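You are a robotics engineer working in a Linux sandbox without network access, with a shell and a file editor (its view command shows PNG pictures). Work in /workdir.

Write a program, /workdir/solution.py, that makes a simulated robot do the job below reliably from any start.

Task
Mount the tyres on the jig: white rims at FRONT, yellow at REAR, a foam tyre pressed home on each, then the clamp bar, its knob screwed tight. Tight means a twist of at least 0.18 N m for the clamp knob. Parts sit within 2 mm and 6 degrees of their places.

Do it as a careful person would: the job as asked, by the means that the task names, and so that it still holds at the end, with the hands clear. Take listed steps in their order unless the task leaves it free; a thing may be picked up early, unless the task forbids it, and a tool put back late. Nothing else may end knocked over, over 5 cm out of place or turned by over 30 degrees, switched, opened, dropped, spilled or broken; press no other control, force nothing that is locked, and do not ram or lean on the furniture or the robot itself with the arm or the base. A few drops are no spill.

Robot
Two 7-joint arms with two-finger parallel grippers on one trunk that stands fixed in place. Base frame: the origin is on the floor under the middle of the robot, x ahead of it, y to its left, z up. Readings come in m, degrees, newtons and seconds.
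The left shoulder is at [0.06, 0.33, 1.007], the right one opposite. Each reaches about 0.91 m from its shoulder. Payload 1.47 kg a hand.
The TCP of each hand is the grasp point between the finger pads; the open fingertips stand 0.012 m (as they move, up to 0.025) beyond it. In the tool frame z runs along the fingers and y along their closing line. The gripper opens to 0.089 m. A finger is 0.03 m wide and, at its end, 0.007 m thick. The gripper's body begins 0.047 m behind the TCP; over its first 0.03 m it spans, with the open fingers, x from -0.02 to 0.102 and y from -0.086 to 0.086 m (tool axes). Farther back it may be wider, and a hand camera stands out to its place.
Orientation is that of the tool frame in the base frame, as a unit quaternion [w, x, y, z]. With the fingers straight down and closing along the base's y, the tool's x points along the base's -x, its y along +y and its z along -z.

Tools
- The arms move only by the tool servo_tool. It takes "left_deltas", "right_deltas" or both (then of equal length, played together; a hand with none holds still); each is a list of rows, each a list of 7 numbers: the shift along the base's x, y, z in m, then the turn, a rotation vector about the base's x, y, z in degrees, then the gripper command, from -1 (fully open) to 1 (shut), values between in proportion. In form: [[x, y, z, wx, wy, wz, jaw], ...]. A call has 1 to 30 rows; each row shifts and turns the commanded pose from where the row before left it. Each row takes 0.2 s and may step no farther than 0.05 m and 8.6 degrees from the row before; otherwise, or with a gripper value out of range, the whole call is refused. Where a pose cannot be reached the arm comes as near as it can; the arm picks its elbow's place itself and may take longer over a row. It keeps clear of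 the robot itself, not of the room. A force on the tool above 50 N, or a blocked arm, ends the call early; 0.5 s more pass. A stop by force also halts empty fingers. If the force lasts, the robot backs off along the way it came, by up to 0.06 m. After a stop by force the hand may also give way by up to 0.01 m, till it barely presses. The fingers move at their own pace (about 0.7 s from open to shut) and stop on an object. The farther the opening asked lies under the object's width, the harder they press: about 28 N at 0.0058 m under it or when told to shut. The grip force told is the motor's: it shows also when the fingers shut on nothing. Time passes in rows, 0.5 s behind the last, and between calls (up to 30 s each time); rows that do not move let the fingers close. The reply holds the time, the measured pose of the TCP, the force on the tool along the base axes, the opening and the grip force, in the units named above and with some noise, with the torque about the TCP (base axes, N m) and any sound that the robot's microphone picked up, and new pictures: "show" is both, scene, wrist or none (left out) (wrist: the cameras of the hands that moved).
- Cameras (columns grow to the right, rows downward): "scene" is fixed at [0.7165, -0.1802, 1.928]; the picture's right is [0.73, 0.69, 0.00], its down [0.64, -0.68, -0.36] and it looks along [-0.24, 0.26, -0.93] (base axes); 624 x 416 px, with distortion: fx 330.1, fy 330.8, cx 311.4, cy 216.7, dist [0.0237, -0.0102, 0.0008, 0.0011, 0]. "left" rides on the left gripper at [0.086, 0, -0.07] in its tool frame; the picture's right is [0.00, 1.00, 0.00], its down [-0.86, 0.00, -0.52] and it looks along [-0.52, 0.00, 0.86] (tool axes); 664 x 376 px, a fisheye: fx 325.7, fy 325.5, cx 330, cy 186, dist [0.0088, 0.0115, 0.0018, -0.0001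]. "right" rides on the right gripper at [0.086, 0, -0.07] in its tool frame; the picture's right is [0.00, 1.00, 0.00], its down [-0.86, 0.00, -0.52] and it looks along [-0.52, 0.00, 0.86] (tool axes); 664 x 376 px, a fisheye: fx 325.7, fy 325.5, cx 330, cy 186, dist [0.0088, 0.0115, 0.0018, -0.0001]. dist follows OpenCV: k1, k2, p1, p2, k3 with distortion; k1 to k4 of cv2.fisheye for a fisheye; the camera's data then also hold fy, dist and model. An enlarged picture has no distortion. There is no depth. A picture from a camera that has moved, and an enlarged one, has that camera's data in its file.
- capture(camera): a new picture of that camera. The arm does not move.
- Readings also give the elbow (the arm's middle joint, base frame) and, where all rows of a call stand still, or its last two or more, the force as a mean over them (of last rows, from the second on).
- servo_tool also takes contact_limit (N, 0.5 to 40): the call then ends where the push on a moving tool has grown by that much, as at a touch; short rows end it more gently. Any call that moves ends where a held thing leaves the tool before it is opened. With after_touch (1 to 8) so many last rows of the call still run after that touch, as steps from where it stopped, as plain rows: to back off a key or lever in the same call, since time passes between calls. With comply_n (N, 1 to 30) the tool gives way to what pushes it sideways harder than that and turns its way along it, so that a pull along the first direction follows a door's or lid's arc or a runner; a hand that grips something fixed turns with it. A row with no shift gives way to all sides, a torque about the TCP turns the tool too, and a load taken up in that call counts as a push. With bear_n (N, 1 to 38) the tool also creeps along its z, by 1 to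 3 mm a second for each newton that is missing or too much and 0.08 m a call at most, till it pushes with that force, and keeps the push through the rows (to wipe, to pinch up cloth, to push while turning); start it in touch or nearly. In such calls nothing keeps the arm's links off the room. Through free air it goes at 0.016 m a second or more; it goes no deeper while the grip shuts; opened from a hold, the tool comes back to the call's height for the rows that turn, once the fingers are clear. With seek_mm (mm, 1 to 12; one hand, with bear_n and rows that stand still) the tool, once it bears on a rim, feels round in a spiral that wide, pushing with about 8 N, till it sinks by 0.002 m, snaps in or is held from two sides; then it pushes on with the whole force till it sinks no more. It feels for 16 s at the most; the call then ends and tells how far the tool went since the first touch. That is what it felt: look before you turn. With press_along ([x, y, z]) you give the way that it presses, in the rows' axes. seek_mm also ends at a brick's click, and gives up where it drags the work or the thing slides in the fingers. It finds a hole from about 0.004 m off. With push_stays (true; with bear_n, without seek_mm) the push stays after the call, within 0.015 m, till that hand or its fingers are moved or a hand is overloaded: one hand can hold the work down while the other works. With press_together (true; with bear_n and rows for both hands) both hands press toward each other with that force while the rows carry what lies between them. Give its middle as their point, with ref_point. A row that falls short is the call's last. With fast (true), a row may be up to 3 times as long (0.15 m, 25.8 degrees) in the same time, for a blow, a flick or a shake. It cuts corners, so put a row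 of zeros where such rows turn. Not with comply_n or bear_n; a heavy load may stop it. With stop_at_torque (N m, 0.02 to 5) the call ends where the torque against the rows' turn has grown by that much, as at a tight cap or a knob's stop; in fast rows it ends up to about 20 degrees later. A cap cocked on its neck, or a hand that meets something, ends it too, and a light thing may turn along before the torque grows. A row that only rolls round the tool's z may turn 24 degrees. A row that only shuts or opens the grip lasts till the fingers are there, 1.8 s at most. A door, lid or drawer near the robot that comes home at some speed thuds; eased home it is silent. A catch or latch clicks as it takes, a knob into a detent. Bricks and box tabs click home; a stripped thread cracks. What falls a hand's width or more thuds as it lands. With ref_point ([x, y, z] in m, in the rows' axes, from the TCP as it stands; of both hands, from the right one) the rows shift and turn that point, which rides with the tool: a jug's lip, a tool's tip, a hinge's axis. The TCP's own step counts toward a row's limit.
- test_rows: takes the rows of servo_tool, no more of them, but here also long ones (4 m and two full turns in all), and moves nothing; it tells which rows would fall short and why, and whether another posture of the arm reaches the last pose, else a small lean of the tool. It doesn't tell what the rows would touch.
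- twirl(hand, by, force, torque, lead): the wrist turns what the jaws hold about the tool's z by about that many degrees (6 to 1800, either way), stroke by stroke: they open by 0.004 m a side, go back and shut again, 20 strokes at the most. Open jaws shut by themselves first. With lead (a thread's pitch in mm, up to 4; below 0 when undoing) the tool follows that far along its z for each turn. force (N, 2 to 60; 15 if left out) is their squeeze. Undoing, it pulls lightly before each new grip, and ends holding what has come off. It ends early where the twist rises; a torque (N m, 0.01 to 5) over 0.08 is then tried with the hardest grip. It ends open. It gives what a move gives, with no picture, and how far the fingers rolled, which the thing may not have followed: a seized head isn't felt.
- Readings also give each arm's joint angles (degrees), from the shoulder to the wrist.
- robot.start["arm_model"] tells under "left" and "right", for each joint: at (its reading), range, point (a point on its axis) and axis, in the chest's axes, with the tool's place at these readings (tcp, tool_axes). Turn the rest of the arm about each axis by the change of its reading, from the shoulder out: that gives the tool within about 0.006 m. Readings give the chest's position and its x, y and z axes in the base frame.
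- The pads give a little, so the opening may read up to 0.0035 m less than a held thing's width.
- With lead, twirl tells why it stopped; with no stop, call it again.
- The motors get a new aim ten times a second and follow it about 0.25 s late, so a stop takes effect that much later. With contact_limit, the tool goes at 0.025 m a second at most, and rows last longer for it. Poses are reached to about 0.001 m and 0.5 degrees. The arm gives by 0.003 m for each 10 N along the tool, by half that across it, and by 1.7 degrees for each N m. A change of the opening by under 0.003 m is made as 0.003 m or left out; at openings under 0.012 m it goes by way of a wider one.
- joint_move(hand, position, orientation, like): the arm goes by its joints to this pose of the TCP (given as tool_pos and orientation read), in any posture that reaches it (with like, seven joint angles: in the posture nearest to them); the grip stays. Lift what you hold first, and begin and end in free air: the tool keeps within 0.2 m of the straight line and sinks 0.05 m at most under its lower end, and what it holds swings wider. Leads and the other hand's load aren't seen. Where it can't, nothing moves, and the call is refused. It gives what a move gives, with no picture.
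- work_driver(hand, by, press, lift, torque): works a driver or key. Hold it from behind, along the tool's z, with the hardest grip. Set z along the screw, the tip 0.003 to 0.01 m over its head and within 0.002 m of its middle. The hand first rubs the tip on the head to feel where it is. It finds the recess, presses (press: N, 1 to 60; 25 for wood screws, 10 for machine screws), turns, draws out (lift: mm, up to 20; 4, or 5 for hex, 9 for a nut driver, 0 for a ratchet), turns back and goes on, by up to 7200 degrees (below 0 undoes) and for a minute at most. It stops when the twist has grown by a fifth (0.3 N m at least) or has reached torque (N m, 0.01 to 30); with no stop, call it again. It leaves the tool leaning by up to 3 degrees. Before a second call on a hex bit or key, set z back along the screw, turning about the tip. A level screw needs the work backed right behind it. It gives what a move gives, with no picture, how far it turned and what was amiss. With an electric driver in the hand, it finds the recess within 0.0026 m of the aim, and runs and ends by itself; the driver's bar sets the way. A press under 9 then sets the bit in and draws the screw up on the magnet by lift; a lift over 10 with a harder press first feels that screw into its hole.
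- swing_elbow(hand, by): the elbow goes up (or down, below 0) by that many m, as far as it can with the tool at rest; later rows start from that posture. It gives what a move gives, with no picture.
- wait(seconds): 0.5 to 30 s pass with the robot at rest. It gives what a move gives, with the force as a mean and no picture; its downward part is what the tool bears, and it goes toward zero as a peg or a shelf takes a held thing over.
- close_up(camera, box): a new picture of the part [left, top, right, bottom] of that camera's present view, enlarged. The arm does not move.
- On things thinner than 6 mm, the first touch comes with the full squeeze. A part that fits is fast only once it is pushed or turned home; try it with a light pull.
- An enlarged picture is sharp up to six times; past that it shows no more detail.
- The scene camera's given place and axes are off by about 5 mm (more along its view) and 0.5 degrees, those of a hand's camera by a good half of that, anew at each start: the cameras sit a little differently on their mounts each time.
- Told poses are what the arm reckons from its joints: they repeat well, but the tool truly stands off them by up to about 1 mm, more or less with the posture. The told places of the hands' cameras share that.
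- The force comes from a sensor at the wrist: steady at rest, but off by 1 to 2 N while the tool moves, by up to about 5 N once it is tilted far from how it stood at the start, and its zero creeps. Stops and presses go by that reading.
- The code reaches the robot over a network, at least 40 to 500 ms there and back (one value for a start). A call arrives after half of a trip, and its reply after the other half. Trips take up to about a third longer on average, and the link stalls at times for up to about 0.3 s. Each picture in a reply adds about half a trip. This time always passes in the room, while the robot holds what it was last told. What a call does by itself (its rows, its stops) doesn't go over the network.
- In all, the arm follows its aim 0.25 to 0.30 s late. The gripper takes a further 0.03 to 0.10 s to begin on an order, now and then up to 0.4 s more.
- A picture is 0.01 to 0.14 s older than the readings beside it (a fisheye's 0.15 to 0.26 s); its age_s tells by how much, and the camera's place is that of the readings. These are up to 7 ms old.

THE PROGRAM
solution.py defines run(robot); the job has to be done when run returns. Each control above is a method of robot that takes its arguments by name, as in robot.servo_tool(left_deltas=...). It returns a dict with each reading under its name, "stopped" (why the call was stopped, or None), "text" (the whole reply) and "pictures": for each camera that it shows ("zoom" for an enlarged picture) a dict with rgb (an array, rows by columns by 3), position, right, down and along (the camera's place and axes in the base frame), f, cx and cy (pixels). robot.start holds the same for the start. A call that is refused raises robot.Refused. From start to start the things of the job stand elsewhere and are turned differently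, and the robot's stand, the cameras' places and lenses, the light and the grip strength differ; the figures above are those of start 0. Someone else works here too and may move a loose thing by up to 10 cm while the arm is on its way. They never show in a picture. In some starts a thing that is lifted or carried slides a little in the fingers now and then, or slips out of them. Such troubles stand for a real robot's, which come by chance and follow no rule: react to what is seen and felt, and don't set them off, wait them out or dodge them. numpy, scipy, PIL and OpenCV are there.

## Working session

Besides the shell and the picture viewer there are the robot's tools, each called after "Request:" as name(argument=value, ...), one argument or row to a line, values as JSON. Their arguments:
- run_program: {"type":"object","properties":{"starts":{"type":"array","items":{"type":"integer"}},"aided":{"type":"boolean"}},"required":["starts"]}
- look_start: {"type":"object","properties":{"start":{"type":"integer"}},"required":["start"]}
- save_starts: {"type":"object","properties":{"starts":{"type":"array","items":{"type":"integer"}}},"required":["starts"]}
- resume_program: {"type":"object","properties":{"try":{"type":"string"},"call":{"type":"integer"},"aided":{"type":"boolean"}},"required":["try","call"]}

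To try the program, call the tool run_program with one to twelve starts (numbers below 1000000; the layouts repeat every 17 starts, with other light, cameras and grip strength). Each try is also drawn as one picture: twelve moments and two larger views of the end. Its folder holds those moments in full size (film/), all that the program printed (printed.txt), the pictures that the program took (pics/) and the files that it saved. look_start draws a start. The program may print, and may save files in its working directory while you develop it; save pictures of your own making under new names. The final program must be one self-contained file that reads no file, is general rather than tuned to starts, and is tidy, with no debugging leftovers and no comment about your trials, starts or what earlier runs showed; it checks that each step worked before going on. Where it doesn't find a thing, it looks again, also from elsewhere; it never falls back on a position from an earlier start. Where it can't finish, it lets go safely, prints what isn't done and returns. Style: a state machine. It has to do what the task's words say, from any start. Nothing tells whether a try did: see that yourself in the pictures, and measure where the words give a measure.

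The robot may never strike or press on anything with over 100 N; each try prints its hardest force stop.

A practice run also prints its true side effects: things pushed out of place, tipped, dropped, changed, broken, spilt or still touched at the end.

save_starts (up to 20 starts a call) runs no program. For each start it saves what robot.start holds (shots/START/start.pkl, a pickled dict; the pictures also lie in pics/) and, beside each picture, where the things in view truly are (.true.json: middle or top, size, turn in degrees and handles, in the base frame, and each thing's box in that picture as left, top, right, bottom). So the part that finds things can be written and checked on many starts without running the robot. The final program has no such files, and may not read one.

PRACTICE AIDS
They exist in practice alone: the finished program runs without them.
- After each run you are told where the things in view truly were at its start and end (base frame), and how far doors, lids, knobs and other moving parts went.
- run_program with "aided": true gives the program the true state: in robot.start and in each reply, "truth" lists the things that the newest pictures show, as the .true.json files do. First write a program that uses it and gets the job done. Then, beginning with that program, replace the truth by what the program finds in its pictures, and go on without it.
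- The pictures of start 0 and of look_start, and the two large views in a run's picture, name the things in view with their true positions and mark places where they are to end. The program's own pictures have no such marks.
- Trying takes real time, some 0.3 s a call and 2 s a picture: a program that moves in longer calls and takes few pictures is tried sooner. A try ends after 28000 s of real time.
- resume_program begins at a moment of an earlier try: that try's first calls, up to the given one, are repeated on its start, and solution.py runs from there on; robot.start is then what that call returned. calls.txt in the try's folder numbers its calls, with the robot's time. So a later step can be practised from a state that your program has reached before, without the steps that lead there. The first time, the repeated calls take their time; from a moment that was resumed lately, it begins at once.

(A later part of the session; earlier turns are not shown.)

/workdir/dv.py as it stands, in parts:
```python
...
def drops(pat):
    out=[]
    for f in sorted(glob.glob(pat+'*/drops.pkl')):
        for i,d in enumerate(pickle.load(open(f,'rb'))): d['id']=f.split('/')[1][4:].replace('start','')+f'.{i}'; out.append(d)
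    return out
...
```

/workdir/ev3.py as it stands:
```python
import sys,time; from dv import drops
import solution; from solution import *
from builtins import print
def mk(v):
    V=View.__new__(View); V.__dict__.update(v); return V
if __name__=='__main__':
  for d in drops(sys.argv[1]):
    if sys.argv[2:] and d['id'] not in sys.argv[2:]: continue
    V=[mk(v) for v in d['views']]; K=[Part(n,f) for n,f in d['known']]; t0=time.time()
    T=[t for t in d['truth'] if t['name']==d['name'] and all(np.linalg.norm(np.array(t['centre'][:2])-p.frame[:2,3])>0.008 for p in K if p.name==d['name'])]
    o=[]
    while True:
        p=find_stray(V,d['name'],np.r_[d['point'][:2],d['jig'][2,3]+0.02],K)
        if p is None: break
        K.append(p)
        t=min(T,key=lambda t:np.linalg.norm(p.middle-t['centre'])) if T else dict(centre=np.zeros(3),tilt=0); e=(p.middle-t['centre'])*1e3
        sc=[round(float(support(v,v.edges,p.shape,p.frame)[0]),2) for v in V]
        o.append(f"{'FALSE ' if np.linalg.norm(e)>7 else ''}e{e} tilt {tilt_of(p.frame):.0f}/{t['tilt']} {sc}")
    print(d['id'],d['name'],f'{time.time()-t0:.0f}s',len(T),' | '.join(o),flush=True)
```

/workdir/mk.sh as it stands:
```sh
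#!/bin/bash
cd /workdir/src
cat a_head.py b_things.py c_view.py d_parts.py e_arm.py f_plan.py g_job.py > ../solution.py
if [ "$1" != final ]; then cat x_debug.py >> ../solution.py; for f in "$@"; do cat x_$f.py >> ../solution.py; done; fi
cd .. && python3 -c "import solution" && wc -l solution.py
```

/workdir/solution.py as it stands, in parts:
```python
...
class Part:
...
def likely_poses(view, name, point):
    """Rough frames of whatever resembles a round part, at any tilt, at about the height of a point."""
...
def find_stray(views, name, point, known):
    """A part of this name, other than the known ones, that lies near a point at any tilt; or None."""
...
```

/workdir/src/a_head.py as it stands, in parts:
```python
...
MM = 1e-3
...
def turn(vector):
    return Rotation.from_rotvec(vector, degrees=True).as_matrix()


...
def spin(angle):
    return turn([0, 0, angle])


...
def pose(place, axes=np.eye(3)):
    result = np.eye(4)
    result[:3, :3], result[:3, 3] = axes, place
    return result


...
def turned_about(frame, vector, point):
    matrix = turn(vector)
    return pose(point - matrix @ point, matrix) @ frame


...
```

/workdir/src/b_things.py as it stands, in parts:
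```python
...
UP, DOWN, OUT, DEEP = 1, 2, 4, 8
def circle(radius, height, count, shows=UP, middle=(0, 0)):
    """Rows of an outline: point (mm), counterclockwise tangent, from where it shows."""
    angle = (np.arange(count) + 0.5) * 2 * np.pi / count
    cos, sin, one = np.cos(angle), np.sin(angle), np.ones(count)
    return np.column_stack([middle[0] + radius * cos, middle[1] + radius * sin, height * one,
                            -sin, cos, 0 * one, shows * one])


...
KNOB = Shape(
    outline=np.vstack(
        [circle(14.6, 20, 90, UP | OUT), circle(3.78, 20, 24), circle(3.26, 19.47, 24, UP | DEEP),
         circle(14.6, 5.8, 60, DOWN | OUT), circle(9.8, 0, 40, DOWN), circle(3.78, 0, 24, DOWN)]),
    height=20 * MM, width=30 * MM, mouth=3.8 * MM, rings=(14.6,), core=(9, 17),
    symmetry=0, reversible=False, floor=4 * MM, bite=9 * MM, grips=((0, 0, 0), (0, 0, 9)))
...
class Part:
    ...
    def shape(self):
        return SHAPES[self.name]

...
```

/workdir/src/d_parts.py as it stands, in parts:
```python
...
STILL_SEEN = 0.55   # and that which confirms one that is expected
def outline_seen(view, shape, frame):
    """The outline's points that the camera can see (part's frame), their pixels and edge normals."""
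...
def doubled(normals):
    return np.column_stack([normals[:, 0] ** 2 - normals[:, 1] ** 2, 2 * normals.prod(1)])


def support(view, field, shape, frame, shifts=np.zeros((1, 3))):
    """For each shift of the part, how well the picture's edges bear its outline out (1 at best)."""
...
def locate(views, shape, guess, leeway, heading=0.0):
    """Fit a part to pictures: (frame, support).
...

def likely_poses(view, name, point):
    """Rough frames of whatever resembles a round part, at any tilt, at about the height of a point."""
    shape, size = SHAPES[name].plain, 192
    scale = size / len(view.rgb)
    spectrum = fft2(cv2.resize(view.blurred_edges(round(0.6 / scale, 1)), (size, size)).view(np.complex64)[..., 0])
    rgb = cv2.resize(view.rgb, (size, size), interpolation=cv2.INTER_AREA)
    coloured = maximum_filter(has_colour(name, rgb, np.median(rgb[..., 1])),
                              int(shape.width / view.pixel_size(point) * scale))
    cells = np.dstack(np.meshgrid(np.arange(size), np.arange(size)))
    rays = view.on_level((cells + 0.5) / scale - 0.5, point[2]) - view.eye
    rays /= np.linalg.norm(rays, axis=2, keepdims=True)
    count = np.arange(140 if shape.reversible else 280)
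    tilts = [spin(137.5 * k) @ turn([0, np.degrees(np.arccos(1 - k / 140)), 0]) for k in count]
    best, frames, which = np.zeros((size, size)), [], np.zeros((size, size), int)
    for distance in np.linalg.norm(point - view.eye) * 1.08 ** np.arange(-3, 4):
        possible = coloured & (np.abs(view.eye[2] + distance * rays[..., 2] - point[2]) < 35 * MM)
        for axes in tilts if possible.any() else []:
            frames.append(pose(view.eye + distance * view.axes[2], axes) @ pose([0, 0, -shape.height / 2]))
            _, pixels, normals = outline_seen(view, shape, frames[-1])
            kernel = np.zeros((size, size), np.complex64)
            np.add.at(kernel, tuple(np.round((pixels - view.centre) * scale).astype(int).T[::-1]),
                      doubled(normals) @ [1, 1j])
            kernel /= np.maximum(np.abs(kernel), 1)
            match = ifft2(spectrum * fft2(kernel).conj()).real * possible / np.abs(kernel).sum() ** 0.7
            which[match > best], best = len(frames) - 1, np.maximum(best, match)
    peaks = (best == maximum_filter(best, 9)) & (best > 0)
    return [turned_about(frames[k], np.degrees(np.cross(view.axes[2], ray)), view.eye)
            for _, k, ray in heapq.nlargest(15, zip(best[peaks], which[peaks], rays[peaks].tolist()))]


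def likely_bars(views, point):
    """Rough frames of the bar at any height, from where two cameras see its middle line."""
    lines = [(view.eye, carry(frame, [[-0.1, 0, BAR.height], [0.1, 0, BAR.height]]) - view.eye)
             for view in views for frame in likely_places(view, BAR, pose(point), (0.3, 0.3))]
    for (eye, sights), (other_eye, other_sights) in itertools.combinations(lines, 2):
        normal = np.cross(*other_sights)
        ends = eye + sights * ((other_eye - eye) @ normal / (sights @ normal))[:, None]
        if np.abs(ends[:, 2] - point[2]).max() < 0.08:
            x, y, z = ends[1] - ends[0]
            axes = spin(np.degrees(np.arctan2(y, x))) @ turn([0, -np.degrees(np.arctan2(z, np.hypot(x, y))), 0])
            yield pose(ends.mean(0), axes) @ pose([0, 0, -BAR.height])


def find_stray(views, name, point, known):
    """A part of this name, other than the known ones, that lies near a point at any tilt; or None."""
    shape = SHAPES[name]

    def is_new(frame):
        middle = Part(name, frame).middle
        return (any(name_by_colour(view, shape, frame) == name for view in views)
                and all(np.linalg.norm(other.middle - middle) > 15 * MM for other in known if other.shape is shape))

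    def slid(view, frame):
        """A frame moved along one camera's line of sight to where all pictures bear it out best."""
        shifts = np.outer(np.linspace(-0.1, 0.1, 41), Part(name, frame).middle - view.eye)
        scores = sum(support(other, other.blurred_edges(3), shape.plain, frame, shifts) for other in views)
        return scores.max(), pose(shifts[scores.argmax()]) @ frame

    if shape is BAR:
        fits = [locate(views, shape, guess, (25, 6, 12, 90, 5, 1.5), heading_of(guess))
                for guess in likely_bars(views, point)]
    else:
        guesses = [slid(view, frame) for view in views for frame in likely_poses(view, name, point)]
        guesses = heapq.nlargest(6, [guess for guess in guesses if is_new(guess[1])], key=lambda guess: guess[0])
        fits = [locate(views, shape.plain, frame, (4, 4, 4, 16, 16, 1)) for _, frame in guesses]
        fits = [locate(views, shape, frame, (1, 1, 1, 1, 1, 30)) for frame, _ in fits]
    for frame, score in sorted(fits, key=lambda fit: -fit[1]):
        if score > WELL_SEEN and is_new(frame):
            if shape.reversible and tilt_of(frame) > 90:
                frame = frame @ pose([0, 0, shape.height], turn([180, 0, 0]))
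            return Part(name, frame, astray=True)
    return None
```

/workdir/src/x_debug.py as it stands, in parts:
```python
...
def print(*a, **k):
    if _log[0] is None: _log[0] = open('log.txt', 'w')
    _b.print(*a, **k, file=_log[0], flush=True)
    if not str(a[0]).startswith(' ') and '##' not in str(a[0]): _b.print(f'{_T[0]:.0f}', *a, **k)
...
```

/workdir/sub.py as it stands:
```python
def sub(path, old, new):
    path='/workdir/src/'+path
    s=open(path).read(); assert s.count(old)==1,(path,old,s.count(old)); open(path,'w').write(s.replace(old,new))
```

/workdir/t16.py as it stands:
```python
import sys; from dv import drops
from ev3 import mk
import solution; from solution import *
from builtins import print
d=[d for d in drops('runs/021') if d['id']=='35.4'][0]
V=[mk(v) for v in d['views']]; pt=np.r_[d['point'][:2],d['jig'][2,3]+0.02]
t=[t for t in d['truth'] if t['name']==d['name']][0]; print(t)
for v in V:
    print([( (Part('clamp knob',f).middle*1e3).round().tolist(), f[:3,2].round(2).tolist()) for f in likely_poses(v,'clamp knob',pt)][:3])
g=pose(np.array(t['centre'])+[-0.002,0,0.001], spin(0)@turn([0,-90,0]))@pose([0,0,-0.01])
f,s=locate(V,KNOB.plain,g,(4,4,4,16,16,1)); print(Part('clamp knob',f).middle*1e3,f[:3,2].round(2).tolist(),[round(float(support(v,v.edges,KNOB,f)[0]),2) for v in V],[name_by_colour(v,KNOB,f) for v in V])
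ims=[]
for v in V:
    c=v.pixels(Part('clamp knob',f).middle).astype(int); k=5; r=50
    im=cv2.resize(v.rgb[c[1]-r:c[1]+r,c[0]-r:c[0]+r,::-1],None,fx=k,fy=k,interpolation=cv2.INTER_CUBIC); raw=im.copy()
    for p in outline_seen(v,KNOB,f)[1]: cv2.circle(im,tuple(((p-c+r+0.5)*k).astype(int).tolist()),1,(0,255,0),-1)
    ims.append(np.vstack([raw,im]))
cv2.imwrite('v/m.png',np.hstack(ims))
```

View /workdir/v/m.png

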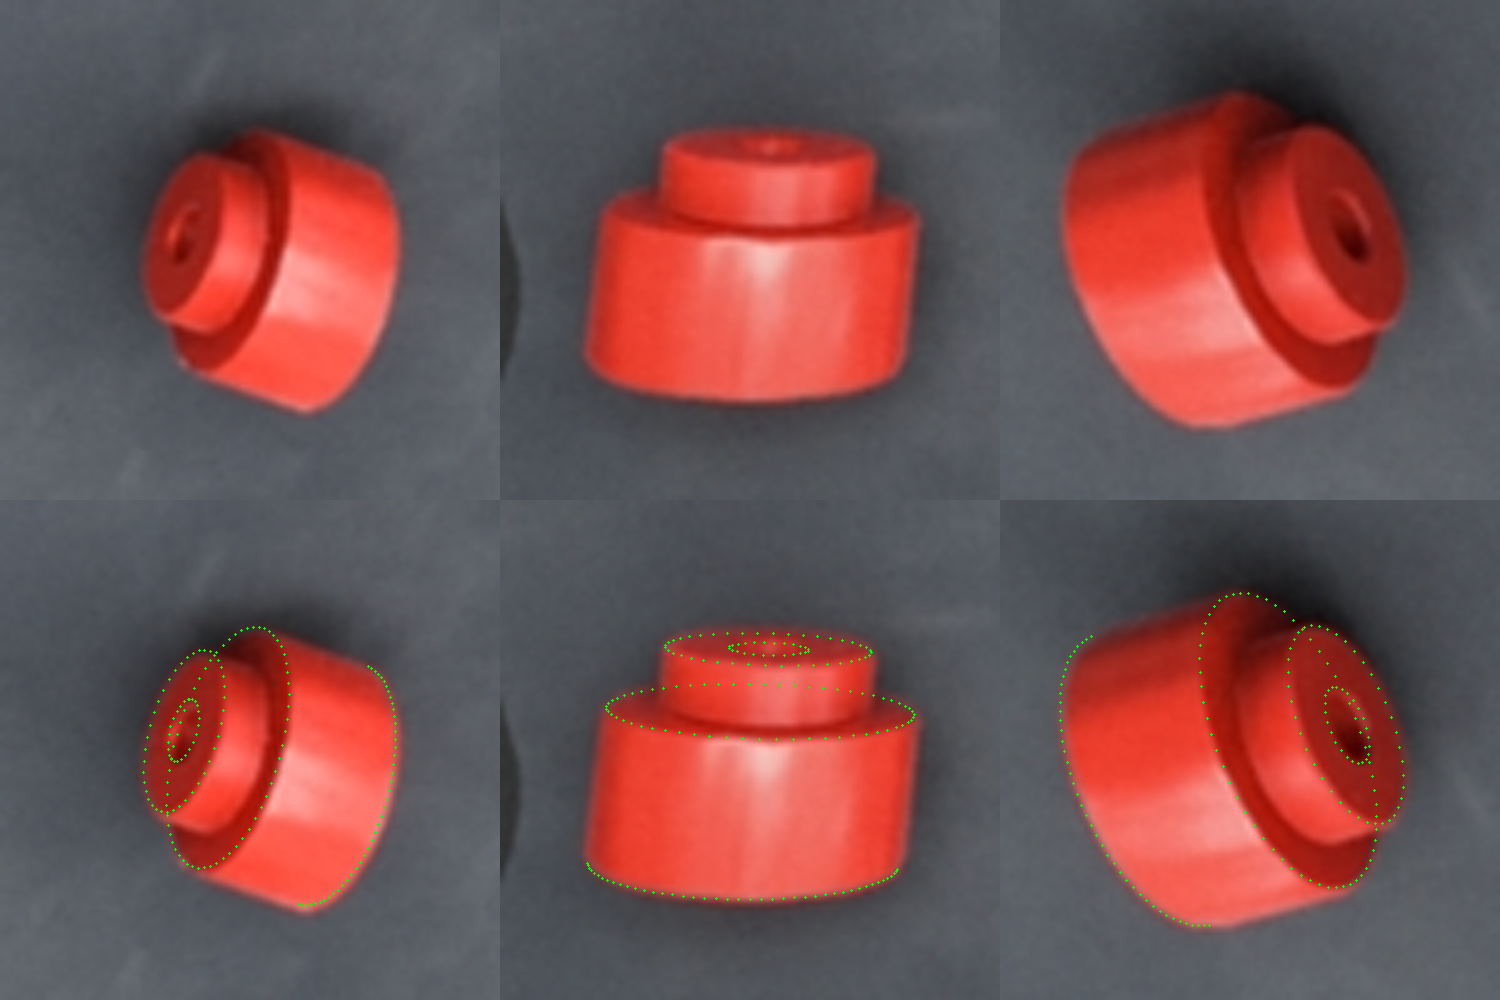

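```bash
cd /workdir; cat >> t16.py <<'E'
def sc(o): 
    s=replace(KNOB,outline=o); return np.mean([support(v,v.edges,s,f)[0] for v in V])
for nm,r0,z0,fl in (('top',14.6,20,UP|OUT),('sh',14.6,5.8,DOWN|OUT),('shO',14.6,5.8,OUT),('hub',9.8,0,DOWN),('hole',3,0,DOWN),('base',10,6,OUT)):
    R=[(sc(circle(r,z,60,fl)),r,z) for r in r0+np.arange(-1,1.01,0.1) for z in z0+np.arange(-1.5,1.51,0.25)]
    print(nm,np.round(max(R),2).tolist(),round(sc(circle(r0,z0,60,fl)),2))
E
python3 t16.py | tail -6
```

```text
top [0.97, 14.6, 20.25] 0.96
sh [0.54, 14.4, 5.8] 0.53
shO [0.8, 13.7, 6.05] 0.74
hub [0.79, 9.2, 0.0] 0.75
hole [0.53, 2.6, -1.5] 0.15
base [0.66, 9.0, 6.5] 0.6
```

```bash
cd /workdir; python3 - <<'E'
from sub import sub
sub('b_things.py','''         circle(14.6, 5.8, 60, DOWN | OUT), circle(9.8, 0, 40, DOWN), circle(3.78, 0, 24, DOWN)]),''',
'''         circle(14.4, 5.8, 60, OUT), circle(14.4, 5.8, 24, DOWN), circle(9.5, 0, 40, DOWN), circle(2.6, 0, 12, DOWN)]),''')
s=open('src/d_parts.py').read()
a=s.index('    count = np.arange(140'); b=s.index('def likely_bars')
s=s[:a]+'''    tilts = [spin(137.5 * k) @ turn([0, np.degrees(np.arccos(1 - k / 140)), 0])
             for k in range(140 if shape.reversible else 280)]
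    # One picture can mistake which way a part faces, so each octant keeps its own best matches.
    best, which, frames = np.zeros((8, size, size)), np.zeros((8, size, size), int), []
    for distance in np.linalg.norm(point - view.eye) * 1.08 ** np.arange(-3, 4):
        possible = coloured & (np.abs(view.eye[2] + distance * rays[..., 2] - point[2]) < 35 * MM)
        for axes in tilts if possible.any() else []:
            frames.append(pose(view.eye + distance * view.axes[2], axes) @ pose([0, 0, -shape.height / 2]))
            _, pixels, normals = outline_seen(view, shape, frames[-1])
            kernel = np.zeros((size, size), np.complex64)
            np.add.at(kernel, tuple(np.round((pixels - view.centre) * scale).astype(int).T[::-1]),
                      doubled(normals) @ [1, 1j])
            kernel /= np.maximum(np.abs(kernel), 1)
            match = ifft2(spectrum * fft2(kernel).conj()).real * possible / np.abs(kernel).sum() ** 0.7
            octant = (axes[:, 2] > 0) @ [1, 2, 4]
            which[octant][match > best[octant]] = len(frames) - 1
            best[octant] = np.maximum(best[octant], match)
    peaks = (best == maximum_filter(best, (1, 9, 9))) & (best > 0)
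    matches = zip(best[peaks], which[peaks], rays[np.nonzero(peaks)[1:]].tolist())
    return [turned_about(frames[k], np.degrees(np.cross(view.axes[2], ray)), view.eye)
            for _, k, ray in heapq.nlargest(80, matches)]


'''+s[b:]
open('src/d_parts.py','w').write(s)
sub('d_parts.py','heapq.nlargest(6, [guess','heapq.nlargest(8, [guess')
E
./mk.sh; (python3 ev3.py runs/021_start3 > v/a.txt &  python3 ev3.py runs/021_start4 > v/b.txt; wait); cat v/a.txt v/b.txt
```

```text
1330 solution.py
34.0 foam tyre 11s 1 e[ 1.7 -1.3  0.9] tilt 4/3 [0.75, 0.83, 0.89]
34.1 foam tyre 16s 2 e[ 1.3  0.  -2.9] tilt 39/39 [0.84, 0.82, 0.82] | e[ 1.7 -1.2 -2. ] tilt 3/3 [0.78, 0.82, 0.76]
34.2 clamp bar 9s 1 e[ 1.4 -1.6  2. ] tilt 10/11 [0.77, 0.89, 0.85]
35.0 foam tyre 11s 1 e[-1.7 -0.1  1. ] tilt 0/0 [0.77, 0.87, 0.78]
35.1 foam tyre 17s 2 e[-1.7  0.5  2.4] tilt 10/10 [0.78, 0.83, 0.88] | e[-1.7  0.2  1.8] tilt 0/0 [0.74, 0.85, 0.87]
35.2 foam tyre 11s 3 e[-0.9 -2.3 -2.9] tilt 1/0 [0.94, 0.83, 0.93]
35.3 clamp bar 10s 1 e[-2.1 -0.5  1.7] tilt 2/0 [0.95, 0.84, 0.93]
35.4 clamp knob 6s 1 
37.0 white rim 15s 1 e[ 2.6 -0.3  0. ] tilt 0/0 [0.94, 0.85, 0.93]
39.0 white rim 15s 1 e[-1.6 -0.6  1.3] tilt 11/11 [0.94, 0.96, 0.91]
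39.1 yellow rim 14s 1 e[-1.3 -0.1  1. ] tilt 26/26 [0.98, 0.98, 0.95]
40.0 white rim 14s 1 e[0.3 1.7 1.9] tilt 0/0 [0.92, 0.91, 0.91]
40.1 white rim 15s 1 e[0.1 1.8 1.7] tilt 0/0 [0.93, 0.91, 0.93]
40.2 yellow rim 16s 1 e[-0.   2.5  2.4] tilt 25/26 [0.79, 0.93, 0.95]
40.3 foam tyre 22s 1 e[-1.5  1.2 -3.1] tilt 1/0 [0.77, 0.9, 0.86] | FALSE e[-83.1  15.6 -27. ] tilt 7/0 [0.65, 0.89, 0.69] | FALSE e[ -1.5 -92.  -15.3] tilt 22/0 [0.67, 0.81, 0.63]
40.4 foam tyre 17s 2 e[-2.3  1.1 -2.1] tilt 1/0 [0.84, 0.91, 0.88] | e[-1.5  1.3 -2.2] tilt 1/0 [0.75, 0.74, 0.87]
40.5 clamp bar 10s 1 e[-1.9  1.3 -2.8] tilt 7/7 [0.95, 0.78, 0.94]
44.0 yellow rim 14s 1 e[-0.5 -1.5  0.7] tilt 11/11 [0.97, 0.96, 0.95]
44.1 yellow rim 13s 1 e[-0.5 -1.2  1.1] tilt 1/0 [0.96, 0.97, 0.98]
44.2 foam tyre 12s 1 e[-1.1 -2.2  0.5] tilt 21/22 [0.81, 0.85, 0.84]
```

```bash
cd /workdir; cat > t17.py <<'E'
import sys; from dv import drops
from ev3 import mk
import solution; from solution import *
from builtins import print
d=[d for d in drops('runs/021') if d['id']=='35.4'][0]
V=[mk(v) for v in d['views']]; pt=np.r_[d['point'][:2],d['jig'][2,3]+0.02]
old=solution.locate
def loc(views,shape,g,*a):
    f,s=old(views,shape,g,*a); print((Part('clamp knob',g).middle*1e3).round(), g[:3,2].round(2).tolist(),'->',(Part('clamp knob',f).middle*1e3).round(), f[:3,2].round(2).tolist(),[round(float(support(v,v.edges,KNOB,f)[0]),2) for v in V]); return f,s
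solution.locate=loc
find_stray(V,'clamp knob',pt,[])
g=pose([0.5313,0.2139,0.8365], spin(-4)@turn([0,-90,0]))@pose([0,0,-0.01])
loc(V,KNOB.plain,g,(4,4,4,16,16,1))
for v in V:
    L=likely_poses(v,'clamp knob',pt); print(len(L))
    for f in L:
        if f[0,2]<-0.8: print('   ',(Part('clamp knob',f).middle*1e3).round(), f[:3,2].round(2).tolist())
E
python3 t17.py
```

```text
[533. 211. 841.] [0.17, 0.17, -0.97] -> [529. 213. 841.] [0.18, 0.37, -0.91] [0.55, 0.46, 0.47]
[533. 212. 837.] [0.13, 0.45, -0.88] -> [529. 213. 838.] [0.25, 0.39, -0.89] [0.54, 0.45, 0.5]
[534. 212. 835.] [-0.13, -0.38, 0.91] -> [532. 214. 837.] [-0.13, -0.33, 0.93] [0.56, 0.52, 0.48]
[535. 211. 841.] [-0.03, -0.45, 0.89] -> [533. 213. 838.] [-0.22, -0.25, 0.94] [0.52, 0.47, 0.52]
[534. 207. 844.] [0.16, -0.0, -0.99] -> [532. 212. 844.] [0.25, 0.25, -0.94] [0.51, 0.42, 0.47]
[531. 210. 837.] [0.45, -0.06, 0.89] -> [528. 216. 834.] [0.2, -0.43, 0.88] [0.56, 0.55, 0.42]
[523. 203. 803.] [0.13, 0.7, 0.7] -> [526. 201. 809.] [-0.18, 0.66, 0.73] [0.37, 0.19, 0.37]
[533. 208. 839.] [0.17, -0.11, 0.98] -> [533. 213. 837.] [-0.21, -0.2, 0.96] [0.55, 0.48, 0.5]
[529. 213. 841.] [0.18, 0.37, -0.91] -> [530. 213. 841.] [0.17, 0.36, -0.92] [0.55, 0.47, 0.51]
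[529. 213. 838.] [0.25, 0.39, -0.89] -> [529. 213. 838.] [0.26, 0.39, -0.88] [0.55, 0.44, 0.49]
[532. 214. 837.] [-0.13, -0.33, 0.93] -> [531. 215. 836.] [-0.09, -0.32, 0.94] [0.55, 0.47, 0.49]
[533. 213. 838.] [-0.22, -0.25, 0.94] -> [533. 214. 838.] [-0.23, -0.24, 0.94] [0.54, 0.46, 0.52]
[532. 212. 844.] [0.25, 0.25, -0.94] -> [532. 212. 843.] [0.27, 0.24, -0.93] [0.49, 0.42, 0.48]
[528. 216. 834.] [0.2, -0.43, 0.88] -> [528. 216. 834.] [0.17, -0.43, 0.88] [0.56, 0.56, 0.44]
[526. 201. 809.] [-0.18, 0.66, 0.73] -> [526. 200. 809.] [-0.18, 0.67, 0.72] [0.37, 0.2, 0.36]
[533. 213. 837.] [-0.21, -0.2, 0.96] -> [532. 212. 836.] [-0.21, -0.17, 0.96] [0.58, 0.5, 0.46]
[531. 214. 836.] [-1.0, 0.07, 0.0] -> [531. 214. 837.] [-1.0, 0.08, 0.0] [0.75, 0.66, 0.82]
38
    [559. 178. 880.] [-0.99, 0.1, -0.14]
    [520. 201. 851.] [-0.85, -0.09, 0.52]
    [531. 183. 866.] [-0.84, -0.5, 0.22]
    [518. 203. 853.] [-0.91, -0.2, 0.36]
    [528. 191. 875.] [-0.98, -0.07, 0.16]
70
    [541. 198. 883.] [-0.98, -0.0, 0.19]
    [542. 218. 818.] [-0.99, 0.0, 0.15]
    [511. 213. 822.] [-0.99, -0.09, 0.06]
    [516. 215. 822.] [-0.97, -0.01, 0.23]
    [549. 208. 839.] [-0.86, -0.05, 0.51]
    [552. 224. 818.] [-0.96, -0.23, 0.14]
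    [550. 214. 841.] [-0.8, -0.28, 0.53]
    [558. 200. 859.] [-0.99, 0.01, 0.12]
    [774.  -6. 866.] [-0.9, -0.2, -0.4]
    [767.  -8. 862.] [-0.84, -0.04, -0.54]
    [762. -12. 861.] [-0.98, -0.17, -0.11]
44
    [556. 218. 875.] [-0.99, 0.12, -0.01]
    [553. 215. 853.] [-0.93, 0.06, 0.35]
    [544. 213. 833.] [-0.97, 0.2, 0.14]
    [539. 225. 884.] [-0.86, 0.32, 0.4]
    [539. 224. 884.] [-0.89, 0.09, 0.44]
    [528. 208. 869.] [-0.87, -0.14, 0.48]
    [526. 214. 869.] [-0.96, 0.0, 0.28]
    [577. 220. 865.] [-0.99, -0.04, 0.12]
    [562. 238. 870.] [-0.85, -0.53, -0.0]
```

```bash
cd /workdir; python3 - <<'E'
from sub import sub
sub('d_parts.py','np.linspace(-0.1, 0.1, 41)','np.linspace(-0.2, 0.2, 81)')
E
./mk.sh; python3 t17.py | head -17; (python3 ev3.py runs/021_start3 > v/a.txt &  python3 ev3.py runs/021_start4 > v/b.txt; wait); cat v/a.txt v/b.txt | cut -c1-150
```

```text
1330 solution.py
[529. 214. 830.] [0.17, -0.11, 0.98] -> [528. 216. 834.] [0.21, -0.44, 0.87] [0.57, 0.56, 0.44]
[531. 213. 838.] [0.17, 0.17, -0.97] -> [530. 213. 842.] [0.08, 0.29, -0.95] [0.54, 0.45, 0.49]
[532. 211. 837.] [-0.0, 0.46, -0.89] -> [528. 213. 840.] [0.09, 0.38, -0.92] [0.52, 0.5, 0.44]
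[533. 212. 837.] [0.13, 0.45, -0.88] -> [529. 213. 838.] [0.25, 0.39, -0.89] [0.54, 0.45, 0.5]
[532. 210. 838.] [0.14, 0.12, -0.98] -> [528. 213. 840.] [0.11, 0.39, -0.92] [0.54, 0.47, 0.48]
[529. 212. 829.] [0.45, -0.06, 0.89] -> [528. 216. 834.] [0.2, -0.44, 0.87] [0.56, 0.56, 0.44]
[531. 212. 830.] [0.24, 0.03, 0.97] -> [528. 215. 833.] [0.22, -0.3, 0.93] [0.55, 0.51, 0.4]
[531. 212. 834.] [0.34, -0.4, 0.85] -> [528. 216. 834.] [0.21, -0.47, 0.86] [0.56, 0.57, 0.43]
[528. 216. 834.] [0.21, -0.44, 0.87] -> [528. 216. 834.] [0.19, -0.45, 0.87] [0.56, 0.57, 0.43]
[530. 213. 842.] [0.08, 0.29, -0.95] -> [530. 213. 842.] [0.01, 0.28, -0.96] [0.5, 0.43, 0.49]
[528. 213. 840.] [0.09, 0.38, -0.92] -> [528. 213. 840.] [0.11, 0.38, -0.92] [0.53, 0.49, 0.45]
[529. 213. 838.] [0.25, 0.39, -0.89] -> [529. 213. 838.] [0.26, 0.39, -0.88] [0.55, 0.44, 0.49]
[528. 213. 840.] [0.11, 0.39, -0.92] -> [529. 213. 840.] [0.04, 0.38, -0.92] [0.5, 0.52, 0.45]
[528. 216. 834.] [0.2, -0.44, 0.87] -> [528. 216. 834.] [0.17, -0.45, 0.88] [0.56, 0.57, 0.44]
[528. 215. 833.] [0.22, -0.3, 0.93] -> [528. 215. 833.] [0.21, -0.37, 0.9] [0.56, 0.54, 0.42]
[528. 216. 834.] [0.21, -0.47, 0.86] -> [528. 216. 834.] [0.18, -0.47, 0.87] [0.56, 0.57, 0.44]
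[531. 214. 836.] [-1.0, 0.07, 0.0] -> [531. 214. 837.] [-1.0, 0.08, 0.0] [0.75, 0.66, 0.82]
34.0 foam tyre 12s 1 e[ 1.7 -1.3  0.9] tilt 4/3 [0.75, 0.83, 0.89]
34.1 foam tyre 20s 2 e[ 1.3  0.  -3. ] tilt 39/39 [0.83, 0.81, 0.82] | e[ 1.7 -1.2 -2.1] tilt 3/3 [0.78, 0.82, 0.77]
34.2 clamp bar 11s 1 e[ 1.4 -1.6  2. ] tilt 10/11 [0.77, 0.89, 0.85]
35.0 foam tyre 14s 1 e[-1.7 -0.1  1. ] tilt 0/0 [0.77, 0.87, 0.78]
35.1 foam tyre 20s 2 e[-1.7  0.5  2.4] tilt 10/10 [0.78, 0.83, 0.88] | e[-1.7  0.2  1.8] tilt 0/0 [0.74, 0.85, 0.87]
35.2 foam tyre 13s 3 e[-0.9 -2.3 -2.9] tilt 1/0 [0.94, 0.83, 0.93]
35.3 clamp bar 12s 1 e[-2.1 -0.5  1.7] tilt 2/0 [0.95, 0.84, 0.93]
35.4 clamp knob 7s 1 
37.0 white rim 19s 1 e[ 2.6 -0.3  0. ] tilt 0/0 [0.94, 0.85, 0.93]
39.0 white rim 16s 1 e[-1.6 -0.6  1.3] tilt 11/11 [0.94, 0.96, 0.91]
39.1 yellow rim 15s 1 e[-1.3 -0.1  1. ] tilt 26/26 [0.98, 0.98, 0.95]
40.0 white rim 15s 1 e[0.3 1.7 1.9] tilt 0/0 [0.92, 0.91, 0.91]
40.1 white rim 18s 1 e[0.1 1.8 1.7] tilt 0/0 [0.93, 0.91, 0.93]
40.2 yellow rim 18s 1 e[0.  2.5 2.5] tilt 25/26 [0.79, 0.94, 0.95]
40.3 foam tyre 25s 1 e[-1.5  1.2 -3.1] tilt 1/0 [0.77, 0.9, 0.86] | FALSE e[-83.1  15.6 -27. ] tilt 7/0 [0.65, 0.89, 0.69] | FALSE e[ -1.5 -92.  -15.3
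40.4 foam tyre 20s 2 e[-2.3  1.1 -2.1] tilt 1/0 [0.84, 0.91, 0.88] | e[-1.5  1.3 -2.2] tilt 1/0 [0.75, 0.73, 0.87]
40.5 clamp bar 11s 1 e[-1.9  1.3 -2.8] tilt 7/7 [0.95, 0.78, 0.94]
44.0 yellow rim 24s 1 e[-0.5 -1.5  0.7] tilt 11/11 [0.97, 0.96, 0.95] | FALSE e[-22.5 -11.3 -31.4] tilt 94/11 [0.73, 0.66, 0.71]
44.1 yellow rim 13s 1 e[-0.5 -1.2  1.1] tilt 1/0 [0.96, 0.97, 0.98]
44.2 foam tyre 12s 1 e[-1.  -2.2  0.5] tilt 21/22 [0.81, 0.84, 0.84]
```

```bash
cd /workdir; python3 - <<'E'
from sub import sub
sub('d_parts.py','''    # One picture can mistake which way a part faces, so each octant keeps its own best matches.
    best, which, frames = np.zeros((8, size, size)), np.zeros((8, size, size), int), []''',
'''    # One picture can mistake which way a part faces, so each way keeps its own best matches.
    best, which, frames = np.zeros((6, size, size)), np.zeros((6, size, size), int), []''')
sub('d_parts.py','''            octant = (axes[:, 2] > 0) @ [1, 2, 4]
            which[octant][match > best[octant]] = len(frames) - 1
            best[octant] = np.maximum(best[octant], match)
''','''            way = faces(axes)
            which[way][match > best[way]] = len(frames) - 1
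            best[way] = np.maximum(best[way], match)
''')
sub('d_parts.py','''def likely_poses(view''','''def faces(frame):
    """Which of six ways a frame's z points."""
    return np.r_[frame[:3, 2], -frame[:3, 2]].argmax()


def likely_poses(view''')
sub('d_parts.py','''        guesses = heapq.nlargest(8, [guess for guess in guesses if is_new(guess[1])], key=lambda guess: guess[0])
        fits = [locate(views, shape.plain, frame, (4, 4, 4, 16, 16, 1)) for _, frame in guesses]
        fits = [locate(views, shape, frame, (1, 1, 1, 1, 1, 30)) for frame, _ in fits]
''','''        guesses = [frame for _, frame in sorted(guesses, key=lambda guess: -guess[0]) if is_new(frame)]
        fits = [locate(views, shape.plain, frame, (4, 4, 4, 16, 16, 1))
                for way in range(6) for frame in [frame for frame in guesses if faces(frame) == way][:2]]
        fits = [locate(views, shape, frame, (1, 1, 1, 1, 1, 30)) for frame, score in fits if score > STILL_SEEN]
''')
E
./mk.sh; python3 t17.py | head -17; (python3 ev3.py runs/021_start3 > v/a.txt &  python3 ev3.py runs/021_start4 > v/b.txt; wait); cat v/a.txt v/b.txt | cut -c1-150
```

```text
1336 solution.py
[527. 215. 832.] [0.99, -0.0, 0.11] -> [525. 214. 837.] [1.0, -0.07, -0.02] [0.67, 0.37, 0.6]
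[576. 225. 919.] [1.0, 0.07, 0.06] -> [576. 224. 925.] [1.0, 0.01, -0.0] [0.01, 0.74, 0.31]
[533. 208. 841.] [0.16, 0.86, -0.49] -> [531. 211. 840.] [-0.29, 0.63, -0.72] [0.53, 0.39, 0.37]
[522. 221. 833.] [-0.42, 0.78, -0.46] -> [524. 222. 827.] [-0.28, 0.69, -0.67] [0.46, 0.3, 0.2]
[531. 212. 830.] [0.24, 0.03, 0.97] -> [528. 215. 833.] [0.22, -0.3, 0.93] [0.55, 0.51, 0.4]
[532. 210. 833.] [0.25, 0.04, 0.97] -> [531. 213. 835.] [-0.05, -0.22, 0.97] [0.53, 0.55, 0.43]
[535. 212. 836.] [-0.99, 0.1, -0.14] -> [531. 214. 837.] [-1.0, 0.08, 0.0] [0.74, 0.64, 0.81]
[532. 211. 829.] [-0.99, 0.12, -0.01] -> [532. 214. 837.] [-1.0, 0.08, -0.0] [0.74, 0.65, 0.81]
[525. 222. 827.] [0.56, -0.79, 0.25] -> [525. 222. 830.] [0.6, -0.78, 0.19] [0.49, 0.27, 0.24]
[534. 211. 844.] [0.06, -0.89, 0.45] -> [532. 213. 840.] [-0.11, -0.68, 0.72] [0.54, 0.41, 0.15]
[532. 211. 837.] [-0.0, 0.46, -0.89] -> [528. 213. 840.] [0.09, 0.38, -0.92] [0.52, 0.5, 0.44]
[533. 211. 839.] [0.22, 0.36, -0.91] -> [529. 213. 841.] [0.2, 0.36, -0.91] [0.55, 0.46, 0.46]
[531. 214. 837.] [-1.0, 0.08, 0.0] -> [531. 214. 837.] [-1.0, 0.08, 0.0] [0.74, 0.65, 0.82]
[532. 214. 837.] [-1.0, 0.08, -0.0] -> [531. 214. 837.] [-1.0, 0.08, 0.0] [0.74, 0.65, 0.82]
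[531. 214. 836.] [-1.0, 0.07, 0.0] -> [531. 214. 837.] [-1.0, 0.08, 0.0] [0.75, 0.66, 0.82]
24
    [559. 178. 880.] [-0.99, 0.1, -0.14]
34.0 foam tyre 12s 1 e[ 1.7 -1.3  0.9] tilt 3/3 [0.74, 0.82, 0.9]
34.1 foam tyre 17s 2 e[ 1.7 -1.2 -2.1] tilt 3/3 [0.78, 0.82, 0.77] | e[ 1.3  0.  -3. ] tilt 39/39 [0.83, 0.81, 0.82]
34.2 clamp bar 9s 1 e[ 1.4 -1.6  2. ] tilt 10/11 [0.77, 0.89, 0.85]
35.0 foam tyre 11s 1 e[-1.7 -0.1  0.9] tilt 1/0 [0.76, 0.87, 0.78]
35.1 foam tyre 17s 2 e[-1.7  0.2  1.8] tilt 0/0 [0.74, 0.83, 0.87] | e[-1.7  0.5  2.4] tilt 10/10 [0.8, 0.85, 0.88]
35.2 foam tyre 12s 3 e[-0.9 -2.3 -2.9] tilt 1/0 [0.94, 0.83, 0.93]
35.3 clamp bar 10s 1 e[-2.1 -0.5  1.7] tilt 2/0 [0.95, 0.84, 0.93]
35.4 clamp knob 10s 1 e[-1.5  0.8  1.7] tilt 90/90 [0.74, 0.65, 0.82]
37.0 white rim 15s 1 e[ 2.6 -0.3  0. ] tilt 0/0 [0.94, 0.85, 0.93]
39.0 white rim 14s 1 e[-1.6 -0.6  1.3] tilt 11/11 [0.94, 0.96, 0.91]
39.1 yellow rim 15s 1 e[-1.3 -0.1  1. ] tilt 26/26 [0.98, 0.98, 0.95]
40.0 white rim 17s 1 e[0.3 1.7 1.9] tilt 0/0 [0.92, 0.91, 0.91]
40.1 white rim 17s 1 e[0.1 1.8 1.7] tilt 0/0 [0.93, 0.91, 0.93]
40.2 yellow rim 16s 1 e[0.  2.5 2.5] tilt 25/26 [0.79, 0.94, 0.95]
40.3 foam tyre 23s 1 e[-1.5  1.3 -3.3] tilt 0/0 [0.76, 0.9, 0.85] | FALSE e[-83.2  15.1 -28.8] tilt 5/0 [0.64, 0.88, 0.7] | FALSE e[ -1.5 -92.  -15.3]
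40.4 foam tyre 17s 2 e[-2.1  1.  -2. ] tilt 1/0 [0.84, 0.9, 0.88] | e[-1.5  1.2 -2.3] tilt 1/0 [0.74, 0.73, 0.85]
40.5 clamp bar 9s 1 e[-1.9  1.3 -2.8] tilt 7/7 [0.95, 0.78, 0.94]
44.0 yellow rim 15s 1 e[-0.5 -1.5  0.7] tilt 11/11 [0.97, 0.96, 0.95]
44.1 yellow rim 14s 1 e[-0.5 -1.2  1.1] tilt 1/0 [0.96, 0.97, 0.98]
44.2 foam tyre 6s 1 
```

```bash
cd /workdir; python3 - <<'E'
from sub import sub
sub('d_parts.py','''        fits = [locate(views, shape.plain, frame, (4, 4, 4, 16, 16, 1))
                for way in range(6) for frame in [frame for frame in guesses if faces(frame) == way][:2]]
''','''        ways = [faces(frame) for frame in guesses]
        fits = [locate(views, shape.plain, frame, (4, 4, 4, 16, 16, 1))
                for rank, frame in enumerate(guesses) if rank < 8 or ways[:rank].count(ways[rank]) < 2]
''')
E
./mk.sh; (python3 ev3.py runs/021_start3 > v/a.txt &  python3 ev3.py runs/021_start4 > v/b.txt; wait); cat v/a.txt v/b.txt | cut -c1-110
```

```text
1337 solution.py
34.0 foam tyre 14s 1 e[ 1.7 -1.3  0.9] tilt 3/3 [0.74, 0.82, 0.9]
34.1 foam tyre 20s 2 e[ 1.3  0.  -2.9] tilt 39/39 [0.84, 0.82, 0.82] | e[ 1.7 -1.2 -2.1] tilt 3/3 [0.78, 0.82,
34.2 clamp bar 9s 1 e[ 1.4 -1.6  2. ] tilt 10/11 [0.77, 0.89, 0.85]
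35.0 foam tyre 13s 1 e[-1.7 -0.1  0.9] tilt 1/0 [0.76, 0.87, 0.78]
35.1 foam tyre 22s 2 e[-1.7  0.5  2.4] tilt 10/10 [0.8, 0.85, 0.88] | e[-1.7  0.2  1.8] tilt 0/0 [0.74, 0.84, 
35.2 foam tyre 15s 3 e[-0.9 -2.3 -2.9] tilt 1/0 [0.94, 0.83, 0.93]
35.3 clamp bar 11s 1 e[-2.1 -0.5  1.7] tilt 2/0 [0.95, 0.84, 0.93]
35.4 clamp knob 12s 1 e[-1.5  0.8  1.7] tilt 90/90 [0.74, 0.65, 0.82]
37.0 white rim 17s 1 e[ 2.6 -0.3  0. ] tilt 0/0 [0.94, 0.85, 0.93]
39.0 white rim 17s 1 e[-1.6 -0.6  1.3] tilt 11/11 [0.94, 0.96, 0.91]
39.1 yellow rim 17s 1 e[-1.3 -0.1  1. ] tilt 26/26 [0.98, 0.98, 0.95]
40.0 white rim 18s 1 e[0.3 1.7 1.9] tilt 0/0 [0.92, 0.91, 0.91]
40.1 white rim 17s 1 e[0.1 1.8 1.7] tilt 0/0 [0.93, 0.91, 0.93]
40.2 yellow rim 19s 1 e[0.  2.5 2.5] tilt 25/26 [0.79, 0.94, 0.95]
40.3 foam tyre 27s 1 e[-1.5  1.3 -3.3] tilt 0/0 [0.76, 0.9, 0.85] | FALSE e[-83.2  15.1 -28.8] tilt 5/0 [0.64,
40.4 foam tyre 23s 2 e[-2.1  1.  -2. ] tilt 1/0 [0.84, 0.9, 0.88] | e[-1.5  1.2 -2.3] tilt 1/0 [0.74, 0.73, 0.
40.5 clamp bar 10s 1 e[-1.9  1.3 -2.8] tilt 7/7 [0.95, 0.78, 0.94]
44.0 yellow rim 19s 1 e[-0.5 -1.5  0.7] tilt 11/11 [0.97, 0.96, 0.95]
44.1 yellow rim 18s 1 e[-0.5 -1.2  1.1] tilt 1/0 [0.96, 0.97, 0.98]
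44.2 foam tyre 14s 1 e[-1.  -2.2  0.5] tilt 21/22 [0.81, 0.84, 0.84]
```

```bash
cd /workdir; cat ev2.py | head -50; ls runs/020_start17; ls runs/020_start17/pics | head -8
```

```text
from ev1 import *
class R: pass
import json
for s in range(17):
    st=pickle.load(open(f'shots/{s}/start.pkl','rb')); r=R(); r.start=st
    arms=[Arm(r,'left'),Arm(r,'right')]
    T=json.load(open(glob.glob(f'shots/{s}/pics/*scene*.true.json')[0]))
    if s==0: print([k for k in T], [t['name'] for t in T['things']])
    T=truth(s)
    pic=st['pictures']['scene']; j=spot_jig(View(pic))
    j=pose([round((j[0,3]-0.535)/0.05)*0.05+0.535, round((j[1,3]+0.07)/0.05)*0.05-0.07,0.832])
    for a in arms: a.jig=j
    loose=[Part(t['name'],pose([*t['centre'][:2],0.82],spin(t['yaw']))) for t in T]; done=[]
    out=[]; t0=time.time()
    for step in STEPS:
        tg=step.frame(j)
        P=min((plan_move(a,p,tg,[q for q in loose+done if q is not p]) for a in arms for p in loose if p.name==step.name),key=lambda p:p.cost)
        if P.pick is None: out.append('NONE'); continue
        B=obstacles(j,[q for q in loose+done if q is not P.part]); H=hand_points(P.part.shape.width+PLAY)
        c=[clearance(carry(t,H),B)*1e3 for t in (P.pick,P.place)]
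        ov=(carry(P.pick,H)[:,0].max()-j[0,3])*1e3
        out.append(f"{P.arm.name[0]}{180-tilt_of(P.pick):.0f} {heading_of(P.pick):.0f}>{heading_of(P.place):.0f} c{c[0]:.0f},{c[1]:.0f}"+(f' OV{ov:.0f}' if ov>140 else '')+f' [{P.cost:.0f}]')
        loose.remove(P.part); done.append(Part(step.name,tg))
    print(s,j[:2,3]*1e3,f'{time.time()-t0:.0f}s',' | '.join(out))
calls.txt
film
film.png
log.txt
pics
printed.txt
sights.pkl
solution.py
000_left.json
000_left.png
000_right.json
000_right.png
000_scene.json
000_scene.png
004_zoom.json
004_zoom.png
```

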